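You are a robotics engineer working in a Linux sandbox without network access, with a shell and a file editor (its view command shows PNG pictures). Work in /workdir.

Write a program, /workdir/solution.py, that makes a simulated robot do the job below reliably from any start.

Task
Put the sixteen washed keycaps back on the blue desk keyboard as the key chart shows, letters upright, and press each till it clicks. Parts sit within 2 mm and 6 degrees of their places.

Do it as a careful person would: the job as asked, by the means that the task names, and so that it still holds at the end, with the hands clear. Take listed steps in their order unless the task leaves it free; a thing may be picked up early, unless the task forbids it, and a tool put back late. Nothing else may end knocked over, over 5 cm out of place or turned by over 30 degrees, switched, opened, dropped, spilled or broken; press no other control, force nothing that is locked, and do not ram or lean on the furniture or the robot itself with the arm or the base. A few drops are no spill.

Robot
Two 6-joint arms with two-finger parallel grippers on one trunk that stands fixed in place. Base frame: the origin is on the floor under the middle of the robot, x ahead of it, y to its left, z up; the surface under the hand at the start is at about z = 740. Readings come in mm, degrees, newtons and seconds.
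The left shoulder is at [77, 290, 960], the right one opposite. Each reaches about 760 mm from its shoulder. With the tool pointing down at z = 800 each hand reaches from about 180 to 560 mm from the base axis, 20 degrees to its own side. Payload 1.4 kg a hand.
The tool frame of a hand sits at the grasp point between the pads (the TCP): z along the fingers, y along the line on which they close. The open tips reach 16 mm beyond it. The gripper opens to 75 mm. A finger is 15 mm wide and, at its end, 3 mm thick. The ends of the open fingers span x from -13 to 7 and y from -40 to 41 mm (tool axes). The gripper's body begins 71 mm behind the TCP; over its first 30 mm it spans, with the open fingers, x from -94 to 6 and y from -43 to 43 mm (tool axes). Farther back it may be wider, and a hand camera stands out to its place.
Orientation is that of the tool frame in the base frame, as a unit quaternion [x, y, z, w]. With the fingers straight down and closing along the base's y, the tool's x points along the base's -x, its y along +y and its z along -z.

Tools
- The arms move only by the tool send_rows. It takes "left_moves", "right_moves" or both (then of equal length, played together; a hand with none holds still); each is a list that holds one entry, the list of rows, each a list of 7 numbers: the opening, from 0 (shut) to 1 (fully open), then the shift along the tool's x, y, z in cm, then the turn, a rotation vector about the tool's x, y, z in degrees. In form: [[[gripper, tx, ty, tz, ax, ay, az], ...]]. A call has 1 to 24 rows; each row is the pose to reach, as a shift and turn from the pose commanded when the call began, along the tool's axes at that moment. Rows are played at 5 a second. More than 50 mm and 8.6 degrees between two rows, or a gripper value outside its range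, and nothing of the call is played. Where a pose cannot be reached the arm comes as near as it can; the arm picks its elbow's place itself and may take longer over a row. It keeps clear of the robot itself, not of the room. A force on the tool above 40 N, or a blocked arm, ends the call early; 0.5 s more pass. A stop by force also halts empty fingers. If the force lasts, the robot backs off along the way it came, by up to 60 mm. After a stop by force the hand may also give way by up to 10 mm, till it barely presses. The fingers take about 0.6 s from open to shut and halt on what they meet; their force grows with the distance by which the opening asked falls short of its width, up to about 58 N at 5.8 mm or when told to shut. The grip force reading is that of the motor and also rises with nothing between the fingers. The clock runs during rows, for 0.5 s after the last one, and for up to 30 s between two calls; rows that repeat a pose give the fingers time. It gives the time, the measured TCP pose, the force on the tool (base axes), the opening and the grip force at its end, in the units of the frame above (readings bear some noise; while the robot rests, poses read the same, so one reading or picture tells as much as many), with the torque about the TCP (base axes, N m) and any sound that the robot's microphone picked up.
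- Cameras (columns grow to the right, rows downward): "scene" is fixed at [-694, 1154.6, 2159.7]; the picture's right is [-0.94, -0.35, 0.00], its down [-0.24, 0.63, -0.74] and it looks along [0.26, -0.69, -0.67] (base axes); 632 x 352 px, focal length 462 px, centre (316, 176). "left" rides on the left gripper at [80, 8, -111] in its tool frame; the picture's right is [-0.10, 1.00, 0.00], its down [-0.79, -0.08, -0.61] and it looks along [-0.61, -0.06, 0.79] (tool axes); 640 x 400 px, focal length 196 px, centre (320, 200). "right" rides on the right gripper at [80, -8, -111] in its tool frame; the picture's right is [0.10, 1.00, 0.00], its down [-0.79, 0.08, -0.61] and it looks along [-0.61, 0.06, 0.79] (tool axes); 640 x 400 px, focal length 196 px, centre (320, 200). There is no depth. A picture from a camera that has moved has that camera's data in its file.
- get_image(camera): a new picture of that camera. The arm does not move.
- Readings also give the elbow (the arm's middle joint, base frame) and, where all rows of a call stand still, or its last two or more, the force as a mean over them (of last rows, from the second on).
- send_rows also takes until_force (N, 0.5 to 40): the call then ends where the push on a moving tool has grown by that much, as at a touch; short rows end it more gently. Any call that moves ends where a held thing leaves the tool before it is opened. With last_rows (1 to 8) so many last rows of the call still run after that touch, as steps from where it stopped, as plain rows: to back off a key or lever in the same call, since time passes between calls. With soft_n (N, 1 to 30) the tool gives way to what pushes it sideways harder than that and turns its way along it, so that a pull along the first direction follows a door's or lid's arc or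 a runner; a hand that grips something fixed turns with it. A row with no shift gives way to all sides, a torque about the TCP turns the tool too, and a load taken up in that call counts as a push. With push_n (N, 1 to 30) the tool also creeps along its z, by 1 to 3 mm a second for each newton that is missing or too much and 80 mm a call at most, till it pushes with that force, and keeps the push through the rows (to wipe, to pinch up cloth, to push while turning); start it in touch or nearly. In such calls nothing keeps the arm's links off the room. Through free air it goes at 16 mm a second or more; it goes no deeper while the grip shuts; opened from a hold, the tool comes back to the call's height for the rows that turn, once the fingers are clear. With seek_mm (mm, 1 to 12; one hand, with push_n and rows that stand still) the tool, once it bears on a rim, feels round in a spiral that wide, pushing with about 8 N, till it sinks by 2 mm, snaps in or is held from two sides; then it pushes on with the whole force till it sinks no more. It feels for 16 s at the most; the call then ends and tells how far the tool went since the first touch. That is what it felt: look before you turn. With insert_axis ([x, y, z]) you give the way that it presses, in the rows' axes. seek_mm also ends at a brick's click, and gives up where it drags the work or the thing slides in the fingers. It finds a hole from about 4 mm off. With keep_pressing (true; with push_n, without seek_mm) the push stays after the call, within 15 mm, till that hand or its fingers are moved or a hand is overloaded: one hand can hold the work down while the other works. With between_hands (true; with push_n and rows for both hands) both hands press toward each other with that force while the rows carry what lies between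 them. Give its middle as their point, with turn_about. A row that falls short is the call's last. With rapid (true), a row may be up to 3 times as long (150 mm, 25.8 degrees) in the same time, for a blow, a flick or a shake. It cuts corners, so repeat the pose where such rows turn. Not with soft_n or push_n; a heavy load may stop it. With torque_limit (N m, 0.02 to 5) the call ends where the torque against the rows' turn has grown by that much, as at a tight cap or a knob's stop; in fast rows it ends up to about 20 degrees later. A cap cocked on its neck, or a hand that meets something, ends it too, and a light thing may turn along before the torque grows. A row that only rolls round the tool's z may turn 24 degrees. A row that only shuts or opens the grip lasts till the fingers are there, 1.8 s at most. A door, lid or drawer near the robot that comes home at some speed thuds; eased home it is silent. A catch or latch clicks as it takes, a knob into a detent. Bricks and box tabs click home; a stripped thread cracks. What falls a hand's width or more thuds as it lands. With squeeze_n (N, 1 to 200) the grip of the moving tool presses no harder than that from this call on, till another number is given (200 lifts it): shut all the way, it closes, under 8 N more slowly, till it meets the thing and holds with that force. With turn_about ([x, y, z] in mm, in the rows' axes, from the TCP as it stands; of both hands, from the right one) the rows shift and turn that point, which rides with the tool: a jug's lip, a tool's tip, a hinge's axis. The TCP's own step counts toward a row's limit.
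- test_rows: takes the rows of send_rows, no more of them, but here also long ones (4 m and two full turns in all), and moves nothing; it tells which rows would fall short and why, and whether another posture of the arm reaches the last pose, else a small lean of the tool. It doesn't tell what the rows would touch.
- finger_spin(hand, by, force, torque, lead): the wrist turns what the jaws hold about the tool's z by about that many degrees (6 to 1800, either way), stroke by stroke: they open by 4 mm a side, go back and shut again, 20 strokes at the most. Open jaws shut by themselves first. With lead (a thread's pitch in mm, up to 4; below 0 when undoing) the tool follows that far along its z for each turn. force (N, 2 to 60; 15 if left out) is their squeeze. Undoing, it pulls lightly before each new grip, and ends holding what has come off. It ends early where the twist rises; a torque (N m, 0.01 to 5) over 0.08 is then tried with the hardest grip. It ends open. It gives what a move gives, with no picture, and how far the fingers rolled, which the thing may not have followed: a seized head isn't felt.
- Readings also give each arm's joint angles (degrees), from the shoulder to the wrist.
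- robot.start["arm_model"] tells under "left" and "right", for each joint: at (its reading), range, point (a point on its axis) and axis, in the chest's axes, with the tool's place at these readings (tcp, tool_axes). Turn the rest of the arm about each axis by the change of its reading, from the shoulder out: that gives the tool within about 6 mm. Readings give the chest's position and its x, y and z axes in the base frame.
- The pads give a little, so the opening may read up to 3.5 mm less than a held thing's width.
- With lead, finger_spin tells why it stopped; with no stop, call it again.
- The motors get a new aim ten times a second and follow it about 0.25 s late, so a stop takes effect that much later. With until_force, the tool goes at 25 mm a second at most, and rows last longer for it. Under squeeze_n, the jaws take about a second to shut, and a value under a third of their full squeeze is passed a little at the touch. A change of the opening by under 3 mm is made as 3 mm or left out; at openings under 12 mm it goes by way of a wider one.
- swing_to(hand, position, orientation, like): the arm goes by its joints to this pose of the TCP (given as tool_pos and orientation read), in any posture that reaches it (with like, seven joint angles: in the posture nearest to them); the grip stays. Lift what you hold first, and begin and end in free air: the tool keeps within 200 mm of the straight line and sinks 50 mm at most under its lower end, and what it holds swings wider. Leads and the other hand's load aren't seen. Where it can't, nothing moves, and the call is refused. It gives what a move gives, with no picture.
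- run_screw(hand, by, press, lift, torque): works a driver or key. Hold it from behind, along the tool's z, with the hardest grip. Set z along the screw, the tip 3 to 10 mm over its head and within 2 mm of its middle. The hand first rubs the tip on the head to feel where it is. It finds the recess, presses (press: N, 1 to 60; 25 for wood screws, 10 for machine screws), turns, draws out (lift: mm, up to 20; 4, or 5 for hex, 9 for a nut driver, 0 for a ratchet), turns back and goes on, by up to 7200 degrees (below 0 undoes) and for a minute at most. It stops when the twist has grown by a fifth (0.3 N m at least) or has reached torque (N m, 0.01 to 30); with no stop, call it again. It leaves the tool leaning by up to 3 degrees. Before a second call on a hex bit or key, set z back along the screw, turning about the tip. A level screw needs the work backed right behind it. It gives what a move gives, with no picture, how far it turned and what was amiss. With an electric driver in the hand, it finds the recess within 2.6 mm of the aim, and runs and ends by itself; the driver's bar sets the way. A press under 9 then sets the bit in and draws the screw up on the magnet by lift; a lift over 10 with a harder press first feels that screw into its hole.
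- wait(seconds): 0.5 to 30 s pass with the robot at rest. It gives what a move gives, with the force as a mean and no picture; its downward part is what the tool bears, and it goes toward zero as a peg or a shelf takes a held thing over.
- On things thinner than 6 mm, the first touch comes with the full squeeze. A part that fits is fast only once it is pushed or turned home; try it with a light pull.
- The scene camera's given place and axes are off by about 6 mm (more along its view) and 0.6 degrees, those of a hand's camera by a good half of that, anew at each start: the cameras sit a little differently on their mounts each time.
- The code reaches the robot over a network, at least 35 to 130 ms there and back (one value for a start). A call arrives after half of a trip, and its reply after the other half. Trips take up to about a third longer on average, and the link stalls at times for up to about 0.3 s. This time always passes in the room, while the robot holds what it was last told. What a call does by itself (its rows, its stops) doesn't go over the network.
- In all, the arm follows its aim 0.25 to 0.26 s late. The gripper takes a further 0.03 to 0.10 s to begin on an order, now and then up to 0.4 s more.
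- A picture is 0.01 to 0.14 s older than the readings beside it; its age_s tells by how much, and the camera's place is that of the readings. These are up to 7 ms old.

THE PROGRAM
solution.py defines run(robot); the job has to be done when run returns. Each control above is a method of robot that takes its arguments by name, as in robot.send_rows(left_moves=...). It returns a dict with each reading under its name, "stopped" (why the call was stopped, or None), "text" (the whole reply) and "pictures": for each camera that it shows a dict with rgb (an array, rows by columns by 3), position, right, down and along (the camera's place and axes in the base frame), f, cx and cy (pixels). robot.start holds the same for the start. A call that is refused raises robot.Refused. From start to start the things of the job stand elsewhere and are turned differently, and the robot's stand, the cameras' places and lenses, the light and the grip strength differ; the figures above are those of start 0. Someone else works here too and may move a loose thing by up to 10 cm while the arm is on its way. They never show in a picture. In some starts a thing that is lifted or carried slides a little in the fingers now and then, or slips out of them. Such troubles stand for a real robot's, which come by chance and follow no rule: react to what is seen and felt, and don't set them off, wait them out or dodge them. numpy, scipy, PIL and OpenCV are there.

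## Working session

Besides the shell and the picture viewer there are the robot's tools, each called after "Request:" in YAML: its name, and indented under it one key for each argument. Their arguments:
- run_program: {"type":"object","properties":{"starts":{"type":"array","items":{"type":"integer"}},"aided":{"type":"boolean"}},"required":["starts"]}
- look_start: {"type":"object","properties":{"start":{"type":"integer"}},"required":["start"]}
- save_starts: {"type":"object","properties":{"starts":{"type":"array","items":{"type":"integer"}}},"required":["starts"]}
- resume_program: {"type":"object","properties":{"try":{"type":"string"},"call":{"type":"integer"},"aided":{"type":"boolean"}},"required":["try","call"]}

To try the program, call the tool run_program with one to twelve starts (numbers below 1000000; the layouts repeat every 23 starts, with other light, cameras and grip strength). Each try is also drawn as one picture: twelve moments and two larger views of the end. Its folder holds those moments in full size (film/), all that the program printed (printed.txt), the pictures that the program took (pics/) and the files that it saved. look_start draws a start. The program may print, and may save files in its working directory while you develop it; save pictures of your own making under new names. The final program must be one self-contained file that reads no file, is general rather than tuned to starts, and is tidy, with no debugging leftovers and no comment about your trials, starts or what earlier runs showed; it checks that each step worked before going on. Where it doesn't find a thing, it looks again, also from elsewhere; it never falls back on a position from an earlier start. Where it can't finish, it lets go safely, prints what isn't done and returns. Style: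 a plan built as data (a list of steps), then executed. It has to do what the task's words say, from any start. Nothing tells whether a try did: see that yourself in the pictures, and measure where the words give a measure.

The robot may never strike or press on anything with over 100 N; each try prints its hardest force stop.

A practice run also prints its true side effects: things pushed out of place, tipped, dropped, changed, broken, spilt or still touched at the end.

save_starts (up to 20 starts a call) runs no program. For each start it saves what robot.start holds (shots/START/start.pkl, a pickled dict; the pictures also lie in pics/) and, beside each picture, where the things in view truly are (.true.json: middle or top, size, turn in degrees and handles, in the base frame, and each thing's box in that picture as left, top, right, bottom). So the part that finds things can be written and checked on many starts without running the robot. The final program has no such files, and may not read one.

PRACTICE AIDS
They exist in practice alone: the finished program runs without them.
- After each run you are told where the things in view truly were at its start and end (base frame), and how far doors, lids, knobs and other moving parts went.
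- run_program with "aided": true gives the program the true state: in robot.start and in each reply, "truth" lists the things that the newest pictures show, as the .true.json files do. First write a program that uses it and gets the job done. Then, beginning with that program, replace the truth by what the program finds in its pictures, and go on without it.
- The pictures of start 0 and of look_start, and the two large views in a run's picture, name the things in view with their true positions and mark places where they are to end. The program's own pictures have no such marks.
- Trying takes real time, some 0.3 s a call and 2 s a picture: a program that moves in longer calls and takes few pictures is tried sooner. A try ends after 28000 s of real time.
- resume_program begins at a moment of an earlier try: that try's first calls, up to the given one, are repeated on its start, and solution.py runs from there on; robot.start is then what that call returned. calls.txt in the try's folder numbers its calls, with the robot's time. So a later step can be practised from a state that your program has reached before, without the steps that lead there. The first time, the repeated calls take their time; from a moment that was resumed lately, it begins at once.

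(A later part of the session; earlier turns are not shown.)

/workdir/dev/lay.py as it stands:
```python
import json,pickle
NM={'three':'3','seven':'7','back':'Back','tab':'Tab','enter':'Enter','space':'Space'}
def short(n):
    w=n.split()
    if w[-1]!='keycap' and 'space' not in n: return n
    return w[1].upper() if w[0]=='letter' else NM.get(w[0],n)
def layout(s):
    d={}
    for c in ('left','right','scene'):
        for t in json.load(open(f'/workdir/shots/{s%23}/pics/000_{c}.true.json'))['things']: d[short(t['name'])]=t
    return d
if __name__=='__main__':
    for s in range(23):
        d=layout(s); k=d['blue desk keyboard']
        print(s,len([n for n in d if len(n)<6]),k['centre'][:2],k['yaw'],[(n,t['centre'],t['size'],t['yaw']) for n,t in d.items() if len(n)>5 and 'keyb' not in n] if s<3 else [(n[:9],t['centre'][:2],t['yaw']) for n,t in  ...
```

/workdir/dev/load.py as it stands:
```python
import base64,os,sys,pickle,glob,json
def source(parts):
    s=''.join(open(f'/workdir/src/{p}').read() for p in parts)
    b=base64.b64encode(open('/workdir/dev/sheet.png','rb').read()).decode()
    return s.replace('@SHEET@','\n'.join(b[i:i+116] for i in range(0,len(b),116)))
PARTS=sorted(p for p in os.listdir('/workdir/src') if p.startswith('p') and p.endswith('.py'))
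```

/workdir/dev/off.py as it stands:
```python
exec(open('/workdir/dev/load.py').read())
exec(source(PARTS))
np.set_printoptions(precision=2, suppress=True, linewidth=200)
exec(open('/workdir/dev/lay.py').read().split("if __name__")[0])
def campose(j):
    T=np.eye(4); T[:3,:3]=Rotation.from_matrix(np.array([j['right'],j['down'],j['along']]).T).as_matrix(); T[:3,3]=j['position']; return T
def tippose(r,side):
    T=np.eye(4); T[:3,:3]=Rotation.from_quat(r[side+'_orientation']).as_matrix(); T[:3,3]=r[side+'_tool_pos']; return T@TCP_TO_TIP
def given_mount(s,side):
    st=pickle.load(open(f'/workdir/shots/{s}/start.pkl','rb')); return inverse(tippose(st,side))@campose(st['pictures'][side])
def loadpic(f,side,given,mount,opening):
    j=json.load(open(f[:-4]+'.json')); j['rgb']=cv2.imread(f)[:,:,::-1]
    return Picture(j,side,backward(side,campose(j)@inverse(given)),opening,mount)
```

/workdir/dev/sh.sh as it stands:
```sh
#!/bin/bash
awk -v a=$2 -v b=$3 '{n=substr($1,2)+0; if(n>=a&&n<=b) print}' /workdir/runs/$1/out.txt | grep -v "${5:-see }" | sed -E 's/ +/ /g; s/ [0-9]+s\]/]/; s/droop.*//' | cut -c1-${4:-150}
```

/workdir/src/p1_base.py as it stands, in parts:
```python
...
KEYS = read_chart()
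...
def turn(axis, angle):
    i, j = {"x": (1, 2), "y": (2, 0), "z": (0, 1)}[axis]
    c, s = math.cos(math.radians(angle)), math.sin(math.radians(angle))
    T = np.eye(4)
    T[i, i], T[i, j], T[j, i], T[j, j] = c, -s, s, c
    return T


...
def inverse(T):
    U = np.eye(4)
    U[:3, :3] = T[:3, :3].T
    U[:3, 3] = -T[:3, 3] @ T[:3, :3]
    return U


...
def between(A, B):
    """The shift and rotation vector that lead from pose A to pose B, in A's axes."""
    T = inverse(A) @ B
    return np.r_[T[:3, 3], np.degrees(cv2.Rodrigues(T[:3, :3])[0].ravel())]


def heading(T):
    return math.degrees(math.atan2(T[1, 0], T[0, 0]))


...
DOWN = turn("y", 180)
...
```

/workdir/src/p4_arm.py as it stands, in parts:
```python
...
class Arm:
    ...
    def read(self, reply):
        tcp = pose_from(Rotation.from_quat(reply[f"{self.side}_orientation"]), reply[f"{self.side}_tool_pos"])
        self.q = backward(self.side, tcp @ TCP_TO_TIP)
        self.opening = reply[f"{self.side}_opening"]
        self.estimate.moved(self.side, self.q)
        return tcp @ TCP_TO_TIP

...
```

```bash
cd /workdir && grep -E "\] T |!" runs/020_start9/out.txt | sed -E 's/np.float64//g; s/\.0([],)])/\1/g; s/ [0-9]+s\]/]/' | cut -c1-130
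```

```text
[62] T P open (26.6, 0, [-0.7, -0.2, -0.4], (745.3))
[64] T closed (15.5, 9.3, [0.1, 0.5, 0], (745.8)) ([308, -40, 746], 160, 1, [740, 751])
[66] T closed (15.5, 8.7, [-0.6, 0.1, 0.4], (745.6)) ([308, -41, 746], 161, 1, [740, 751])
[67] T lift 3 (15.5, 9.4, [-0.9, 0.2, -2], (745.9)) 
[69] T lift 6 (15.5, 8.6, [0.4, -0.2, -1.2], (746.2)) ([308, -40, 746], 161, 1, [740, 752])
[70] T lift 9 (15.5, 9.1, [0.8, -0.1, -1.6], (746.9)) 
[72] T lift 14 (15.5, 9.4, [0.5, -1.3, -2.4], (749.9)) ([306, -37, 749], 161, 1, [743, 755])
[73] T lift 30 (15.1, 8.1, [0.1, 0.4, -1.8], (766.6)) 
[75] T lift 14 (15.1, 8.3, [-0.3, 0.1, 1.1], (764.9)) ([309, -42, 764], 161, 10, [757, 771])
[77] T lift 6 (15.1, 7.7, [-0.4, -0.4, 1.1], (760.6)) ([310, -44, 760], 161, 10, [752, 767])
[78] T lift 2 (15.1, 7.5, [0.9, 0.5, 1.3], (756.1)) 
[79] T lift 0 (15.1, 7.6, [0.4, -0.6, 1.4], (753.1)) 
[88] T P open (27.2, 0.1, [0.4, -0.1, 0], (745.1))
[90] T closed (15.3, 11.2, [-1.2, 2.3, -1], (745.2)) ([311, -44, 746], 159, 0, [740, 751])
[92] T closed (15.3, 12.5, [-1, 1.8, 0.6], (745.2)) ([311, -44, 746], 159, 0, [740, 751])
[93] T lift 3 (15.3, 12.2, [0.2, 2, -1.2], (745.6)) 
[95] T lift 6 (15.3, 12, [0.9, 0.8, -0.8], (746.4)) ([310, -43, 746], 159, 0, [740, 752])
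[96] T lift 9 (15.3, 12.7, [0.1, -0.5, -1.6], (747)) 
[98] T lift 14 (15.3, 12.3, [0.6, 0.6, -2.6], (749.4)) ([309, -40, 749], 159, 1, [743, 754])
[99] T lift 30 (15.3, 12.1, [0.6, 1.9, -2.1], (766.5)) 
[101] T lift 14 (15.3, 12.7, [-0.2, 0.6, 0.7], (764.7)) ([312, -45, 765], 159, 0, [760, 771])
[103] T lift 6 (15.3, 11.9, [-0.2, 0, 1.5], (760.3)) ([313, -47, 761], 159, 1, [755, 767])
[104] T lift 2 (15.3, 12, [-0.6, 1.1, 0.7], (755.9)) 
[105] T lift 0 (15.3, 12.1, [0.2, 1.8, 0.7], (753.8)) 
[119] T P open (27.4, 0, [-2.4, 4.3, 0.7], (744.5))
[121] T closed (15.7, 12.3, [1.6, -0.9, 0.7], (745.3)) ([312, -46, 746], 158, 2, [740, 752])
[123] T closed (15.7, 12, [0.5, -1.7, -0.1], (745.4)) ([313, -46, 746], 158, 2, [740, 752])
[124] T lift 3 (15.7, 12.3, [-0.5, 2.6, -0.6], (746)) 
[126] T lift 6 (15.7, 12.6, [-1.6, 0.8, -1.2], (746.4)) ([312, -45, 746], 158, 2, [741, 752])
[127] T lift 9 (15.7, 12, [-1, -0.4, -2.3], (747)) 
[129] T lift 14 (15.7, 12.5, [2.1, -2.6, -2.5], (750)) ([311, -43, 750], 158, 2, [744, 755])
[130] T lift 30 (15.7, 12.1, [-0.6, 1.9, -3.1], (766.6)) 
[132] T lift 14 (15.7, 12.2, [-1.1, 3.5, 1.7], (764.9)) ([314, -48, 766], 158, 2, [760, 771])
[134] T lift 6 (15.7, 12.5, [1.5, 0.3, 0.8], (761.1)) ([315, -50, 762], 158, 3, [756, 768])
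[135] T lift 2 (15.7, 12.4, [-0.6, 0.1, 2.4], (755.6)) 
[136] T lift 0 (15.7, 12.5, [-0.3, -0.6, 1.1], (754.3)) 
[161] T W open (27, 0.2, [0.6, 0.6, 0.2], (746))
[163] T closed (15.1, 11.3, [-0.9, 0.3, 3.2], (747.5)) ([399, -349, 745], 13, 0, [740, 751])
[165] T closed (14.9, 11.8, [-1.1, 0.4, 1.8], (747.7)) ([399, -349, 745], 13, 0, [740, 751])
[166] T lift 3 (14.4, 9.1, [2.2, 0.1, -0.5], (749.5)) 
[168] T lift 6 (14.4, 8.7, [2.4, 0.2, -1.4], (749.8)) ([400, -349, 746], 13, 1, [740, 751])
[169] T lift 9 (14, 7.3, [1.5, 0, -2], (750.9)) 
[170]    ! ['stopped in row 2 (right hand): the held thing left the tool; the commanded pose is now the measured one']
[171] T lift 14 (0, 10.4, [0.8, -0.1, -0.6], (757.1)) ([400, -350, 745], 14, 0, [740, 751])
[181] T W open (27, 0, [0.7, 0.6, -0.1], (746))
[183] T closed (15.3, 12.4, [0.6, 0.1, 1], (746.2)) ([400, -349, 746], 14, 1, [740, 751])
[185] T closed (14.9, 11.5, [0.9, 1.1, 2.9], (746.3)) ([400, -349, 745], 13, 0, [740, 751])
[186] T lift 3 (14.6, 8.9, [0.2, -0.1, 0.5], (747.9)) 
[187]    ! ['stopped in row 2 (right hand): the force on the tool passed its limit at 40 N (the readings are from after the stop);
[188] T lift 6 (12.2, 5.9, [3.4, -0.7, 0.7], (751.1)) ([400, -349, 745], 13, 0, [740, 751])
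[189] T lift 9 (0, 0, [-2.3, 0.2, -0.6], (751.9)) 
[201] T D open (27, 0.1, [-0.9, 0.1, -1.1], (745))
[203] T closed (15.5, 12.1, [-0.7, 2.5, 0.6], (745.5)) ([270, -41, 746], 80, 2, [740, 752])
[205] T closed (15.5, 12.6, [-0.8, 1.7, 1.3], (745.6)) ([270, -41, 746], 80, 2, [740, 752])
[206] T lift 3 (15.3, 11.7, [-0.5, 1.8, 0.7], (746.9)) 
[208] T lift 6 (15.1, 11.1, [-1.5, 1, -1.1], (747.3)) ([270, -40, 747], 80, 6, [740, 753])
[209] T lift 9 (15.1, 11.6, [-0.3, 1.7, -1], (747.8)) 
[211] T lift 14 (15.1, 11.4, [-0.9, 0.2, -1.1], (750.2)) ([269, -38, 749], 80, 7, [742, 756])
[212] T lift 30 (15.1, 11.8, [-0.6, 0, -2.5], (767.1)) 
[214] T lift 14 (15.1, 11.9, [-0.6, -1.1, 1.2], (765)) ([272, -43, 765], 80, 6, [759, 772])
[216] T lift 6 (15.1, 11.4, [0.3, 0.4, 1.5], (760.3)) ([272, -44, 761], 80, 6, [754, 767])
[217] T lift 2 (15.1, 11.8, [-0.8, 0.4, 1.7], (754.8)) 
[218] T lift 0 (15.1, 11.6, [-0.3, 0.2, 1.2], (753.4)) 
[227] T D open (27.2, 0.1, [0.4, 0.4, 0.3], (746))
[229] T closed (14.9, 10.9, [0, 0.4, 0.8], (746.1)) ([272, -44, 746], 80, 1, [740, 751])
[231] T closed (14.9, 10.7, [0.2, 0.4, 1.1], (746.2)) ([272, -44, 746], 80, 1, [740, 751])
[232] T lift 3 (14.8, 11, [-0.4, -0.1, -1], (747)) 
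[234] T lift 6 (14.8, 10.4, [-0.3, -0.3, -1.5], (747.5)) ([271, -42, 746], 79, 3, [740, 752])
[235] T lift 9 (14.8, 10.3, [0.1, 0.5, -0.6], (748.7)) 
[237] T lift 14 (14.8, 10.2, [0.6, -0.9, -2.5], (750.6)) ([270, -40, 749], 79, 4, [743, 755])
[238] T lift 30 (14.8, 10.3, [-0.1, 1.1, -1.8], (767.4)) 
[240] T lift 14 (14.8, 10.7, [-1.3, 0.5, 1.2], (765.5)) ([272, -44, 765], 79, 3, [759, 771])
[242] T lift 6 (14.8, 10.8, [-0.1, -0.7, 1.9], (760.5)) ([273, -46, 760], 79, 3, [754, 766])
[243] T lift 2 (14.8, 10.8, [-0.1, -1.1, 1.5], (756.9)) 
[244] T lift 0 (14.8, 9.9, [-0.3, -0.6, 1.4], (753.9)) 
```

```bash
cd /workdir && cat > dev/grips.py <<'EOF'
exec(open('/workdir/dev/off.py').read())
import re
def grips(d):
    log=pickle.load(open(f'/workdir/runs/{d}/log.pkl','rb')); looks=[e for e in log if e['k']=='look']; sees=[e for e in log if e['k']=='see']
    L=[re.match(r'\[(\d+) (\d+)s\] *(.*)',l) for l in open(f'/workdir/runs/{d}/out.txt')]; L=[(int(m[1]),m[3]) for m in L if m]
    for i,(n,t) in enumerate(L):
        if t.startswith('pick'): name=t.split()[1]; g=t.split()[2:6]
        if (t.startswith('grip') and 'None' not in t) or t.startswith('X grip'):
            lk=[e for e in looks if e['n']<n][-1]; cp=[e for e in sees if e['n']<n and e['name']==name][-1]['pose']
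            bad=t.startswith('X') or any(tt.startswith('X pick') for nn,tt in L[i+1:i+5] if nn<=n+1)
            if abs(cp[2,3]-740)>.1: continue
            rel=inverse(cp)@lk['tip']; tr=lk['truth'].get(name)
            yield dict(d=d,n=n,name=name,g=g,bad=bad,rel=rel,tip=lk['tip'],tr=tr,op=t.split()[1],q=lk['q'])
if __name__=='__main__':
  for d in sys.argv[1:]:
    G=list(grips(d)); print(d,len(G),sum(g['bad'] for g in G))
    seen=set()
    for g in G:
        k=(g['name'],g['bad'],round(heading(g['rel']@DOWN)/90)%4,g['g'][0])
        if k in seen and not g['bad']: continue
        seen.add(k)
        if KEYS[g['name']].half<10 and g['g'][1]=='p0':
            Y=round(heading(g['rel']@DOWN)/90)*90; r=turn('z',-Y)@g['rel']
            print('BAD' if g['bad'] else '   ',g['n'],g['name'],g['g'][0][0],'relyaw',Y%360,'hand',round(heading(g['tip']@DOWN)),g['tip'][:2,3].round(),'off',r[:3,3].round(1),between(DOWN,r)[3:].round(1),g['op'])
EOF
python3 dev/grips.py 019_start3 019_start9 019_start12 019_start21
```

```text
019_start3 45 8
    503 W r relyaw 0 hand 27 [ 331. -304.] off [ 0.4 -0.3  4.9] [ 0.   0.  -0.1] 15.8
    530 W l relyaw 0 hand 27 [299. -91.] off [-0.5  1.1  4. ] [-1.  -0.8 -0.1] 15.8
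BAD 564 R l relyaw 180 hand -91 [295.  22.] off [0.  0.4 6.4] [-0.2  1.1 -0.3] grip
BAD 575 R l relyaw 270 hand -2 [295.  22.] off [ 0.4 -0.1  5.7] [-0.1  0.2 -0.1] 14.8
BAD 617 R r relyaw 0 hand 88 [294.  21.] off [0.2 0.1 5.1] [0.1 0.5 0.1] 14.8
    660 R r relyaw 270 hand -1 [293.  20.] off [ 0.1 -0.8  5.7] [ 0.5  0.3 -0.1] 15.1
    684 R l relyaw 0 hand -153 [300. -27.] off [-1.3  0.1  6.2] [0.2 0.3 0.3] 15.1
    1034 Y l relyaw 0 hand -80 [227.  64.] off [-0.9 -0.1  6.3] [0.2 0.  0.1] 14.8
    1393 P r relyaw 90 hand 71 [ 402. -334.] off [-0.6  0.6  4.7] [ 0.4  0.7 -1.2] 15.5
BAD 1432 D l relyaw 90 hand -116 [287.  82.] off [-0.5 -0.7  6.3] [0.4 0.3 0.1] grip
BAD 1509 D l relyaw 90 hand -115 [288.  77.] off [0.1 1.2 5. ] [0.1 0.  0.6] grip
BAD 1536 D l relyaw 180 hand -24 [287.  77.] off [ 0.2 -0.5  4.6] [0.  0.1 0.1] 14.8
BAD 1553 D l relyaw 180 hand -24 [291.  77.] off [0.2 1.  4.9] [-0.3  0.1 -0. ] 15.1
BAD 1571 D l relyaw 180 hand -24 [291.  76.] off [ 0.3 -0.7  5.3] [-0.   0.2 -0.1] 14.8
    1588 D l relyaw 180 hand -23 [290.  76.] off [-0.8 -0.4  6. ] [-0.4  0.3 -0.6] 15.5
    1612 D l relyaw 0 hand -143 [300.  29.] off [-0.  -0.1  6.1] [0.3 0.1 0.2] 14.8
    1774 G r relyaw 270 hand -6 [ 450. -242.] off [ 1.7 -2.5  3.6] [ 2.3 -0.5 -0.6] 15.8
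    1802 G l relyaw 0 hand -160 [298. -95.] off [ 0.2 -0.7  5.4] [ 0.3 -0.   0.2] 15.1
    1919 C l relyaw 0 hand -129 [301. 149.] off [-0.5  1.   6. ] [0.1 0.  0.1] 14.8
    1974 B l relyaw 0 hand -109 [480. 210.] off [ 0.  -0.2  5.4] [0.3 0.  0.2] 15.5
    4064 M l relyaw 0 hand -125 [511. 119.] off [0.3 0.7 5.6] [0.7 0.1 0.1] 14.8
    4131 3 l relyaw 0 hand -87 [271. -60.] off [ 0.5 -0.7  4.9] [ 0.4  0.5 -0.2] 16.2
    4200 7 r relyaw 180 hand -49 [300.  91.] off [ 0.6 -1.   4.7] [ 0.  -0.3 -0. ] 15.8
019_start9 52 7
BAD 456 W r relyaw 0 hand 14 [ 387. -345.] off [0.7 0.5 5.8] [ 0.1  0.2 -0.2] 15.3
BAD 497 W r relyaw 270 hand -73 [ 386. -346.] off [-0.2  0.3  5.4] [0.2 0.2 0.2] 14.9
BAD 514 W r relyaw 270 hand -73 [ 384. -345.] off [-0.1 -0.8  6.1] [0.3 0.1 0.3] 14.8
    554 W r relyaw 90 hand 108 [ 387. -345.] off [-0.7 -0.2  5.5] [-0.3  0.  -0.5] 15.3
    592 W l relyaw 0 hand 18 [299.  30.] off [-0.3  0.5  5.1] [-0.1  0.1  0. ] 15.5
BAD 657 P r relyaw 180 hand -17 [292. -39.] off [0.8 0.1 5.4] [-0.1  0.2 -0.7] 15.7
BAD 674 P r relyaw 180 hand -16 [290. -40.] off [ 0.  -0.7  5.8] [ 0.2  0.5 -0.4] 15.3
BAD 688 P r relyaw 180 hand -16 [292. -39.] off [ 1.  -0.5  5.6] [0.3 0.  0.2] 15.5
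    705 P r relyaw 180 hand -16 [291. -39.] off [-0.1  0.5  4.8] [ 0.2  0.1 -0.4] 15.8
BAD 734 D l relyaw 180 hand -99 [253. -40.] off [0.7 0.3 5.5] [0.5 0.8 0.1] 15.1
    755 D r relyaw 0 hand 79 [254. -41.] off [-1.   0.2  5.4] [-0.4  0.4 -0.3] 14.9
    777 D l relyaw 0 hand -41 [331.  -0.] off [0.2 0.2 5.9] [-0.   0.5  0. ] 14.8
    797 D l relyaw 90 hand 48 [331.  59.] off [-0.1  0.1  4.7] [-0.6 -0.1  0.1] 15.7
    1197 K r relyaw 180 hand 20 [ 421. -222.] off [0.2 0.5 6. ] [-0.1  0.4 -0.2] 14.8
    1266 K r relyaw 90 hand -42 [331.  -1.] off [ 0.2 -0.2  5.9] [-0.   0.  -0.2] 14.8
    1351 M r relyaw 180 hand 15 [ 284. -118.] off [-0.8 -0.1  5.6] [-0.   0.3  0. ] 15.1
    1830 R l relyaw 0 hand -113 [450. 179.] off [ 0.5 -0.2  5.5] [ 1.5 -0.6  0. ] 15.1
    2266 7 r relyaw 0 hand 77 [320. -83.] off [-0.5  0.2  5.9] [-0.  -0.1  0. ] 15.3
019_start12 52 8
    869 W l relyaw 0 hand -138 [298.  31.] off [-0.5 -1.   4.5] [0.3 0.2 0.3] 15.3
BAD 959 R r relyaw 180 hand 80 [300.   1.] off [ 0.6 -0.8  5.7] [-0.1  0.5 -0.1] 15.6
BAD 979 R r relyaw 180 hand 80 [297.  -1.] off [-0.8  0.3  5.7] [-0.3  0.3 -0.3] 14.8
BAD 993 R r relyaw 180 hand 80 [297.  -1.] off [-0.4  0.2  5.5] [-0.3  0.3  0.4] 15.1
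    1009 R r relyaw 180 hand 80 [296.  -2.] off [-0.5 -0.1  4.9] [-0.2  0.1 -0.3] 14.8
BAD 1037 Y r relyaw 180 hand -20 [300. 115.] off [0.4 0.8 6.5] [0.1 0.3 0.1] 14.8
BAD 1055 Y r relyaw 180 hand -20 [300. 116.] off [-0.2  0.1  5. ] [ 0.3  0.3 -0.1] grip
    1133 Y r relyaw 180 hand -20 [302.   1.] off [0.4 0.3 4.9] [ 0.2 -0.1  0.3] 15.3
    1214 D l relyaw 90 hand -125 [476. 218.] off [-2.8 -3.7  3.1] [ 1.2  0.7 -0.9] 16.4
    1280 D r relyaw 180 hand -37 [303.   1.] off [-0.2  0.7  6.4] [ 0.2 -0.3  0.4] 14.6
    1312 G r relyaw 0 hand 53 [ 415. -268.] off [ 1.8 -0.8  7.2] [ 0.3 -0.1  0.1] 14.6
    1331 G r relyaw 180 hand -98 [ 362. -269.] off [0.1 0.5 5.5] [ 0.2 -0.2  0.6] 15.3
    1360 K r relyaw 180 hand -36 [ 457. -276.] off [-0.4 -0.1  5.6] [0.4 0.  0.2] 15.1
    1386 C r relyaw 180 hand -49 [303. -58.] off [0.4 1.  4.6] [-0.  -0.2  0.4] 15.6
    1410 B r relyaw 90 hand 85 [234. -36.] off [ 0.1 -0.1  5.4] [-0.   0.5  0.2] 15.6
BAD 1960 7 l relyaw 180 hand -59 [257. 120.] off [ 0.5 -0.   5.3] [-0.3  1.2 -0.5] 15.6
BAD 2012 7 r relyaw 0 hand 120 [256. 122.] off [1.4 0.1 5.3] [-0.5  0.8  0.6] 14.6
    3879 M r relyaw 90 hand 59 [329.  27.] off [-0.9  0.4  5.8] [-0.   0.5  0.2] 15.1
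    3924 7 r relyaw 180 hand -45 [279. 122.] off [ 0.8 -0.1  6.6] [ 0.6 -0.  -0. ] 15.1
019_start21 22 1
BAD 580 W l relyaw 90 hand -125 [393.  -2.] off [-0.  -0.4  5.9] [ 0.5 -0.1  0.5] 15.0
    598 W l relyaw 90 hand -127 [395.  -3.] off [-0.7  1.3  6.8] [ 0.5 -0.   0.6] 14.7
    625 R r relyaw 90 hand 126 [ 372. -185.] off [-0.9 -0.3  4.9] [-0.2  0.2  0.4] 15.4
    654 P r relyaw 180 hand 103 [ 246. -360.] off [ 0.5 -0.8  6.3] [-0.   0.3  0.3] 15.4
    676 P r relyaw 0 hand -76 [ 241. -151.] off [-0.3 -0.1  6.2] [-0.1 -0.2  0.4] 15.0
    701 P r relyaw 90 hand 15 [451. -91.] off [-0.6 -0.2  5.8] [-0.   0.2  0.1] 14.7
    757 G r relyaw 180 hand -81 [ 432. -339.] off [-1.  -0.5  5.9] [0.2 0.1 0.3] 14.7
    835 B r relyaw 90 hand 77 [ 442. -258.] off [ 0.1 -0.3  5.7] [-0.2 -0.  -0.1] 15.0
    870 M l relyaw 0 hand 63 [491.  52.] off [-0.7 -0.5  5.4] [-0.2  0.3  0. ] 14.7
    951 3 r relyaw 180 hand -38 [ 412. -196.] off [0.9 0.5 5.4] [-0.  -0.5 -0. ] 15.4
    1862 Y r relyaw 90 hand -68 [449. -60.] off [0.2 0.1 4.8] [0. 0. 0.] 15.4
```

```bash
cd /workdir && s() { echo "--- $1"; dev/sh.sh 019_start$1 $2 $3 130 "see \|view\|move \|feel"; }; s 3 684 688; s 3 1034 1046; s 3 2806 2814; s 9 832 846; s 9 1197 1209; s 9 2266 2268; s 12 90 103; s 12 1410 1412; s 12 3960 3972; s 21 158 165; s 21 654 661; s 21 951 953
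```

```text
--- 3
[684] grip 15.1 [-0.26 0.02 -0.88 0.21 -0.33 0. ]
[685] insert
[687] load [ 0.74 -0.08] 15.1
[688] ! ['stopped in row 6 (left hand): the held thing left the tool; the commanded pose is now the measured one']
[688] X line_up Moved it slipped from the fingers
--- 3
[1034] grip 14.8 [ 0.05 0.02 -1.54 0.13 0.02 -0. ]
[1035] insert
[1037] load [-0.83 0.17] 13.7
[1041] settle True [ 0.16 0.06 -0.38] 
[1042] load [-0.01 -0.03] 13.7
[1043] settle True [ 0.46 0.34 -0.61] 
[1044] push 6 off [-0.16 0.82 1.55] F [0.1, 0.7, 5.3] open 13.3 False
[1045] ! ['heard: snap']
[1045] push 12 off [-0.44 1.82 -0.18] F [3.6, -2.9, 11.2] open 13.3 True
[1046] ! ['stopped in row 8 (left hand): the held thing left the tool; the commanded pose is now the measured one']
[1046] X insert Moved it slipped from the fingers
--- 3
[2807] settle True [-0.83 0.61 0.52] 
[2810] grip 38.5 [-0.02 0.42 -1.79 0.23 0.15 0. ]
[2811] insert
[2813] X check_load Trouble it has slid in the fingers
[2813] set down [ 300. -120. 740.] -73
[2814] ! ['stopped in row 1 (right hand): the held thing left the tool; the commanded pose is now the measured one']
[2814] X set_down Moved it slipped from the fingers
--- 9
[834] settle True [-0.19 -0.15 -0.62] 
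[835] load [0.03 0.16] 15.5
[838] settle True [0.49 0.66 1.39] 
[839] load [-0.01 -0.03] 15.5
[840] settle True [-0.33 0.34 -1.52] 
[841] push 6 off [-0.44 -0.85 0.7 ] F [-2.1, -0.4, 5.7] open 15.1 False
[842] push 12 off [-0.7 -1.41 -1.57] F [-3.1, -2.3, 10.9] open 15.1 False
[843] push 17 off [-0.88 -1.61 -2.36] F [2.3, 1.6, 16.9] open 15.1 False
[844] ! ['heard: snap']
[844] X insert Trouble the arm could not go there
[845] set down [330. 0. 740.] 15
[846] ! ['stopped in row 5 (right hand): the held thing left the tool; the commanded pose is now the measured one']
[846] X set_down Moved it slipped from the fingers
--- 9
[1197] grip 14.8 [ 1.09 0.03 -1.55 0.21 0.36 -0. ]
[1198] insert
[1200] load [ 0.08 -0.01] 14.8
[1201] settle True [ 0.51 -0.72 0.15] 
[1202] X check_load Trouble its legend does not show as it should
[1203] set down [330. -30. 740.] -131
[1205] X set_down Moved the spot for it is no longer free
[1205] set down [300. -30. 740.] -161
[1208] settle True [ 1.13 -1.29 1.23] 
[1209] ! ['stopped in row 5 (right hand): the held thing left the tool; the commanded pose is now the measured one']
[1209] X set_down Moved it slipped from the fingers
--- 9
[2266] grip 15.3 [-0.02 -0. -0.44 -0.04 0.02 0. ]
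[2267] set down [330. -30. 740.] 137
[2268] ! ['stopped in row 3 (right hand): the held thing left the tool; the commanded pose is now the measured one']
[2268] X set_down Moved it slipped from the fingers
--- 12
[90] load [0. 0.] 15.1
[94] settle False [2.79 0.44 3.49] 
[95] load [0. 0.] 15.1
[98] settle True [-0.48 0.42 1.39] 
[99] load [0. 0.] 15.1
[101] ! ['heard: snap']
[102] settle False [-0.12 0.79 -2.08] 
[103] ! ['stopped in row 5 (right hand): the held thing left the tool; the commanded pose is now the measured one']
[103] X insert Moved it slipped from the fingers
--- 12
[1410] grip 15.6 [ 0. 0.06 0.22 0.39 -0.04 -0. ]
[1411] insert
[1412] ! ['stopped in row 3 (right hand): the held thing left the tool; the commanded pose is now the measured one']
[1412] X line_up Moved it slipped from the fingers
--- 12
[3961] settle False [-0.9 0.15 -1.54] 
[3962] load [0.01 0.06] 15.1
[3966] settle False [-0.55 -0.61 -2.95] 
[3967] load [ 0.04 -0.1 ] 15.1
[3970] settle True [-0.27 0.9 0.37] 
[3971] ! ['heard: snap']
[3971] push 6 off [-0.26 0.88 -0.77] F [4.4, 3.5, 6.5] open 14.8 True
[3972] ! ['stopped in row 13 (right hand): the held thing left the tool; the commanded pose is now the measured one']
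[3972] X insert Moved it slipped from the fingers
--- 21
[160] settle True [ 0.03 -0.45 -0.46] 
[163] grip 34.6 [-0.02 -0.91 0.11 0.29 0.17 0. ]
[164] insert
[165] ! ['stopped in row 13 (right hand): the held thing left the tool; the commanded pose is now the measured one']
[165] X line_up Moved it slipped from the fingers
--- 21
[654] grip 15.4 [ 0.46 0. -0.22 0.03 0.32 -0. ]
[655] insert
[657] X check_load Trouble its legend does not show as it should
[657] set down [ 240. -150. 740.] -77
[660] settle True [ 0.54 -0.89 -0.67] 
[661] ! ['stopped in row 8 (right hand): the held thing left the tool; the commanded pose is now the measured one']
[661] X set_down Moved it slipped from the fingers
--- 21
[951] grip 15.4 [ 1.17 0. -0.21 0.02 -0.5 0. ]
[952] insert
[953] ! ['stopped in row 24 (right hand): the held thing left the tool; the commanded pose is now the measured one']
[953] X line_up Moved it slipped from the fingers
```

```bash
cd /workdir && for d in 3 12; do echo == $d; grep -E "out of reach|droop|stopped" runs/019_start$d/out.txt | awk '/droop/{last=$0; if(p){print; p=0}; next} {if(!p) print last; print; p=1}' | sed -E 's/ +/ /g; s/settle.*droop/droop/; s/approached as far as the arm can//; s/the commanded pose.*//; s/the arm would meet the robot.s body/body/' | cut -c1-120 | head -42; done; python3 - <<'EOF'
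import pickle
for d,n,nm in ((9,2268,'7'),(12,1412,'B'),(21,165,'Back'),(21,953,'3'),(3,688,'R'),(3,2814,'Enter'),(9,1209,'K'),(21,661,'P')):
    L=[e for e in pickle.load(open(f'/workdir/runs/019_start{d}/log.pkl','rb')) if e['k']=='look' and e['n']>n and nm in e['truth']]
    t=L[0]['truth'][nm]; print(d,nm,L[0]['n'],L[0]['side'],t['centre'],t['yaw'],t['tilt'],t['foot_top_z'])
EOF
```

```text
== 3
[100 194s] droop [ 0.01 1.2 -1.33]
[110 214s] ! ["left hand out of reach, : row 2 (row 2: body; short by 4.0 mm and 2.0 degrees)", ]
[112 220s] droop [-1. 1.6 -2.01]
[562 1172s] droop [-1.25 2.18 -2.96]
[564 1174s] ! ['stopped in row 1 (left hand): the held thing left the tool; 
[564 1174s] X grip Trouble stopped in row 1 (left hand): the held thing left the tool; 
[569 1187s] droop [-1.09 1.76 -2.25]
[572 1194s] droop [-0.31 1.13 -1.74]
[576 1199s] ! ['stopped in row 3 (left hand): the force on the tool passed its limit at 40 N (the readings are from afte
[584 1214s] droop [-0.7 1.23 -2.16]
[595 1237s] droop [-1.35 2.33 -3.54]
[597 1240s] ! ['stopped in row 3 (left hand): the held thing left the tool; 
[597 1240s] X grip Trouble stopped in row 3 (left hand): the held thing left the tool; 
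[605 1265s] droop [ 2.15 -4.68 -4.12]
[614 1281s] droop [ 2.37 -4.18 -3.5 ]
[618 1285s] ! ['stopped in row 3 (right hand): the force on the tool passed its limit at 40 N (the readings are from aft
[628 1306s] droop [-0.12 -1.9 -2.29]
[681 1420s] droop [ 0.13 1.54 -2.83]
[688 1432s] ! ['stopped in row 6 (left hand): the held thing left the tool; 
[1029 2074s] droop [-0.31 1.02 -0.49]
[1043 2103s] droop [0.73 0.74 0.29]
[1046 2112s] ! ['stopped in row 8 (left hand): the held thing left the tool; 
[1388 2756s] droop [ 2.64 -2.12 -3.71]
[1430 2855s] droop [-0.8 1.21 -0.82]
[1432 2857s] ! ['stopped in row 1 (left hand): the held thing left the tool; 
[1432 2857s] X grip Trouble stopped in row 1 (left hand): the held thing left the tool; 
[1441 2883s] droop [ -2.02 -10. -10. ]
[1507 3034s] droop [-0.38 1.49 -1.12]
[1509 3036s] ! ['stopped in row 3 (left hand): the held thing left the tool; 
[1509 3036s] X grip Trouble stopped in row 3 (left hand): the held thing left the tool; 
[1515 3052s] droop [-0.58 1.14 -0.95]
[1533 3086s] droop [-0.74 0.73 -1.59]
[1537 3091s] ! ['stopped in row 5 (left hand): the held thing left the tool; 
[1548 3108s] droop [-1.03 0.93 -1.01]
[1550 3112s] droop [-0.84 1.22 -1.2 ]
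[1554 3117s] ! ['stopped in row 5 (left hand): the held thing left the tool; 
[1565 3134s] droop [-1.05 1.51 -1.62]
[1568 3141s] droop [-0.64 0.76 -1.34]
[1572 3146s] ! ['stopped in row 5 (left hand): the held thing left the tool; 
[1583 3164s] droop [-0.88 1.3 -0.99]
[2795 5998s] droop [ 6.22 -10. -10. ]
[2797 5999s] ! ['stopped in row 4 (right hand): the force on the tool passed its limit at 40 N (the readings are from af
== 12
[102 202s] droop [-0.62 -0.14 -4.59]
[103 205s] ! ['stopped in row 5 (right hand): the held thing left the tool; 
[459 886s] droop [-0.97 -0.06 -3.82]
[902 1834s] droop [-1.1 1.32 -2.24]
[903 1835s] ! ['stopped in row 2 (left hand): the force on the tool passed its limit at 40 N (the readings are from afte
[903 1835s] X insert Trouble stopped in row 2 (left hand): the force on the tool passed its limit at 40 N (the readings 
[907 1843s] droop [-1.63 1.78 -2.32]
[956 1964s] droop [ 3.16 -7.16 -5.13]
[960 1969s] ! ['stopped in row 5 (right hand): the held thing left the tool; 
[972 1992s] droop [ 0.98 -2.03 -0.25]
[976 2002s] droop [-0.32 -1.96 -0.36]
[980 2007s] ! ['stopped in row 5 (right hand): the held thing left the tool; 
[988 2021s] droop [-0.61 -1.92 0.02]
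[990 2025s] droop [-0.74 -2.06 0.03]
[994 2030s] ! ['stopped in row 4 (right hand): the held thing left the tool; 
[1002 2044s] droop [-0.46 -1.64 0.44]
[1034 2117s] droop [ 0.45 -1.55 -1.16]
[1038 2122s] ! ['stopped in row 4 (right hand): the held thing left the tool; 
[1050 2151s] droop [-0.07 -1.26 -0.43]
[1053 2158s] droop [-0.43 -1.67 -0.75]
[1055 2160s] ! ['stopped in row 2 (right hand): the force on the tool passed its limit at 40 N (the readings are from af
[1055 2160s] X grip Trouble stopped in row 2 (right hand): the force on the tool passed its limit at 40 N (the readings 
[1064 2186s] droop [10. 9.72 -7.74]
[1407 3031s] droop [-1.38 -1.82 -4.74]
[1412 3037s] ! ['stopped in row 3 (right hand): the held thing left the tool; 
[1913 3910s] droop [-1.5 -0.93 -1.04]
[1957 4017s] droop [ 9.9 9.18 -8.64]
[1961 4022s] ! ['stopped in row 4 (left hand): the held thing left the tool; 
[1971 4043s] droop [-0.91 1.62 -0.95]
[2005 4111s] droop [ 1.38 -0.66 -5.81]
[2009 4119s] ! ["right hand out of reach, : row 2 (row 2: body; short by 5.0 mm and 1.0 degrees)", ]
[2009 4119s] droop [ 0.76 -0.07 -6.63]
[2009 4119s] droop [ 0.76 -0.07 -6.63]
[2013 4124s] ! ['stopped in row 5 (right hand): the held thing left the tool; 
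[2024 4153s] droop [ 0.01 -0.55 0.71]
[2039 4178s] droop [-0.32 -0.86 0.7 ]
[2054 4206s] ! ["right hand out of reach, : row 2 (row 2: body; short by 3.0 mm and 1.0 degrees)", ]
[2055 4206s] ! ["right hand out of reach, : row 2 (row 2: body; short by 13.0 mm and 3.0 degrees)", ]
[2056 4208s] ! ["right hand out of reach, : row 2 (row 2: body; short by 12.0 mm and 2.0 degrees)", ]
[2056 4208s] droop [-2.13 -0.94 2.26]
[2056 4208s] droop [-2.13 -0.94 2.26]
[2058 4209s] ! ["right hand out of reach, : row 2 (row 2: body; short by 9.0 mm and 2.0 degrees)", ]
9 7 2272 right [362.0, -108.0, 745.0] -19.0 180 [740.0, 751.0]
12 B 1415 right [245.0, -62.0, 745.0] 3.0 180 [740.0, 751.0]
21 Back 169 right [356.0, -108.0, 745.0] -110.0 180 [740.0, 751.0]
21 3 957 right [431.0, 32.0, 745.0] 96.0 180 [740.0, 751.0]
3 R 692 left [432.0, 48.0, 762.0] -87.0 0 [756.0, 767.0]
3 Enter 2817 right [418.0, -126.0, 764.0] -87.0 5 [757.0, 772.0]
9 K 1213 right [317.0, -34.0, 745.0] -161.0 0 [740.0, 751.0]
21 P 665 right [245.0, -152.0, 745.0] -77.0 0 [740.0, 751.0]
```

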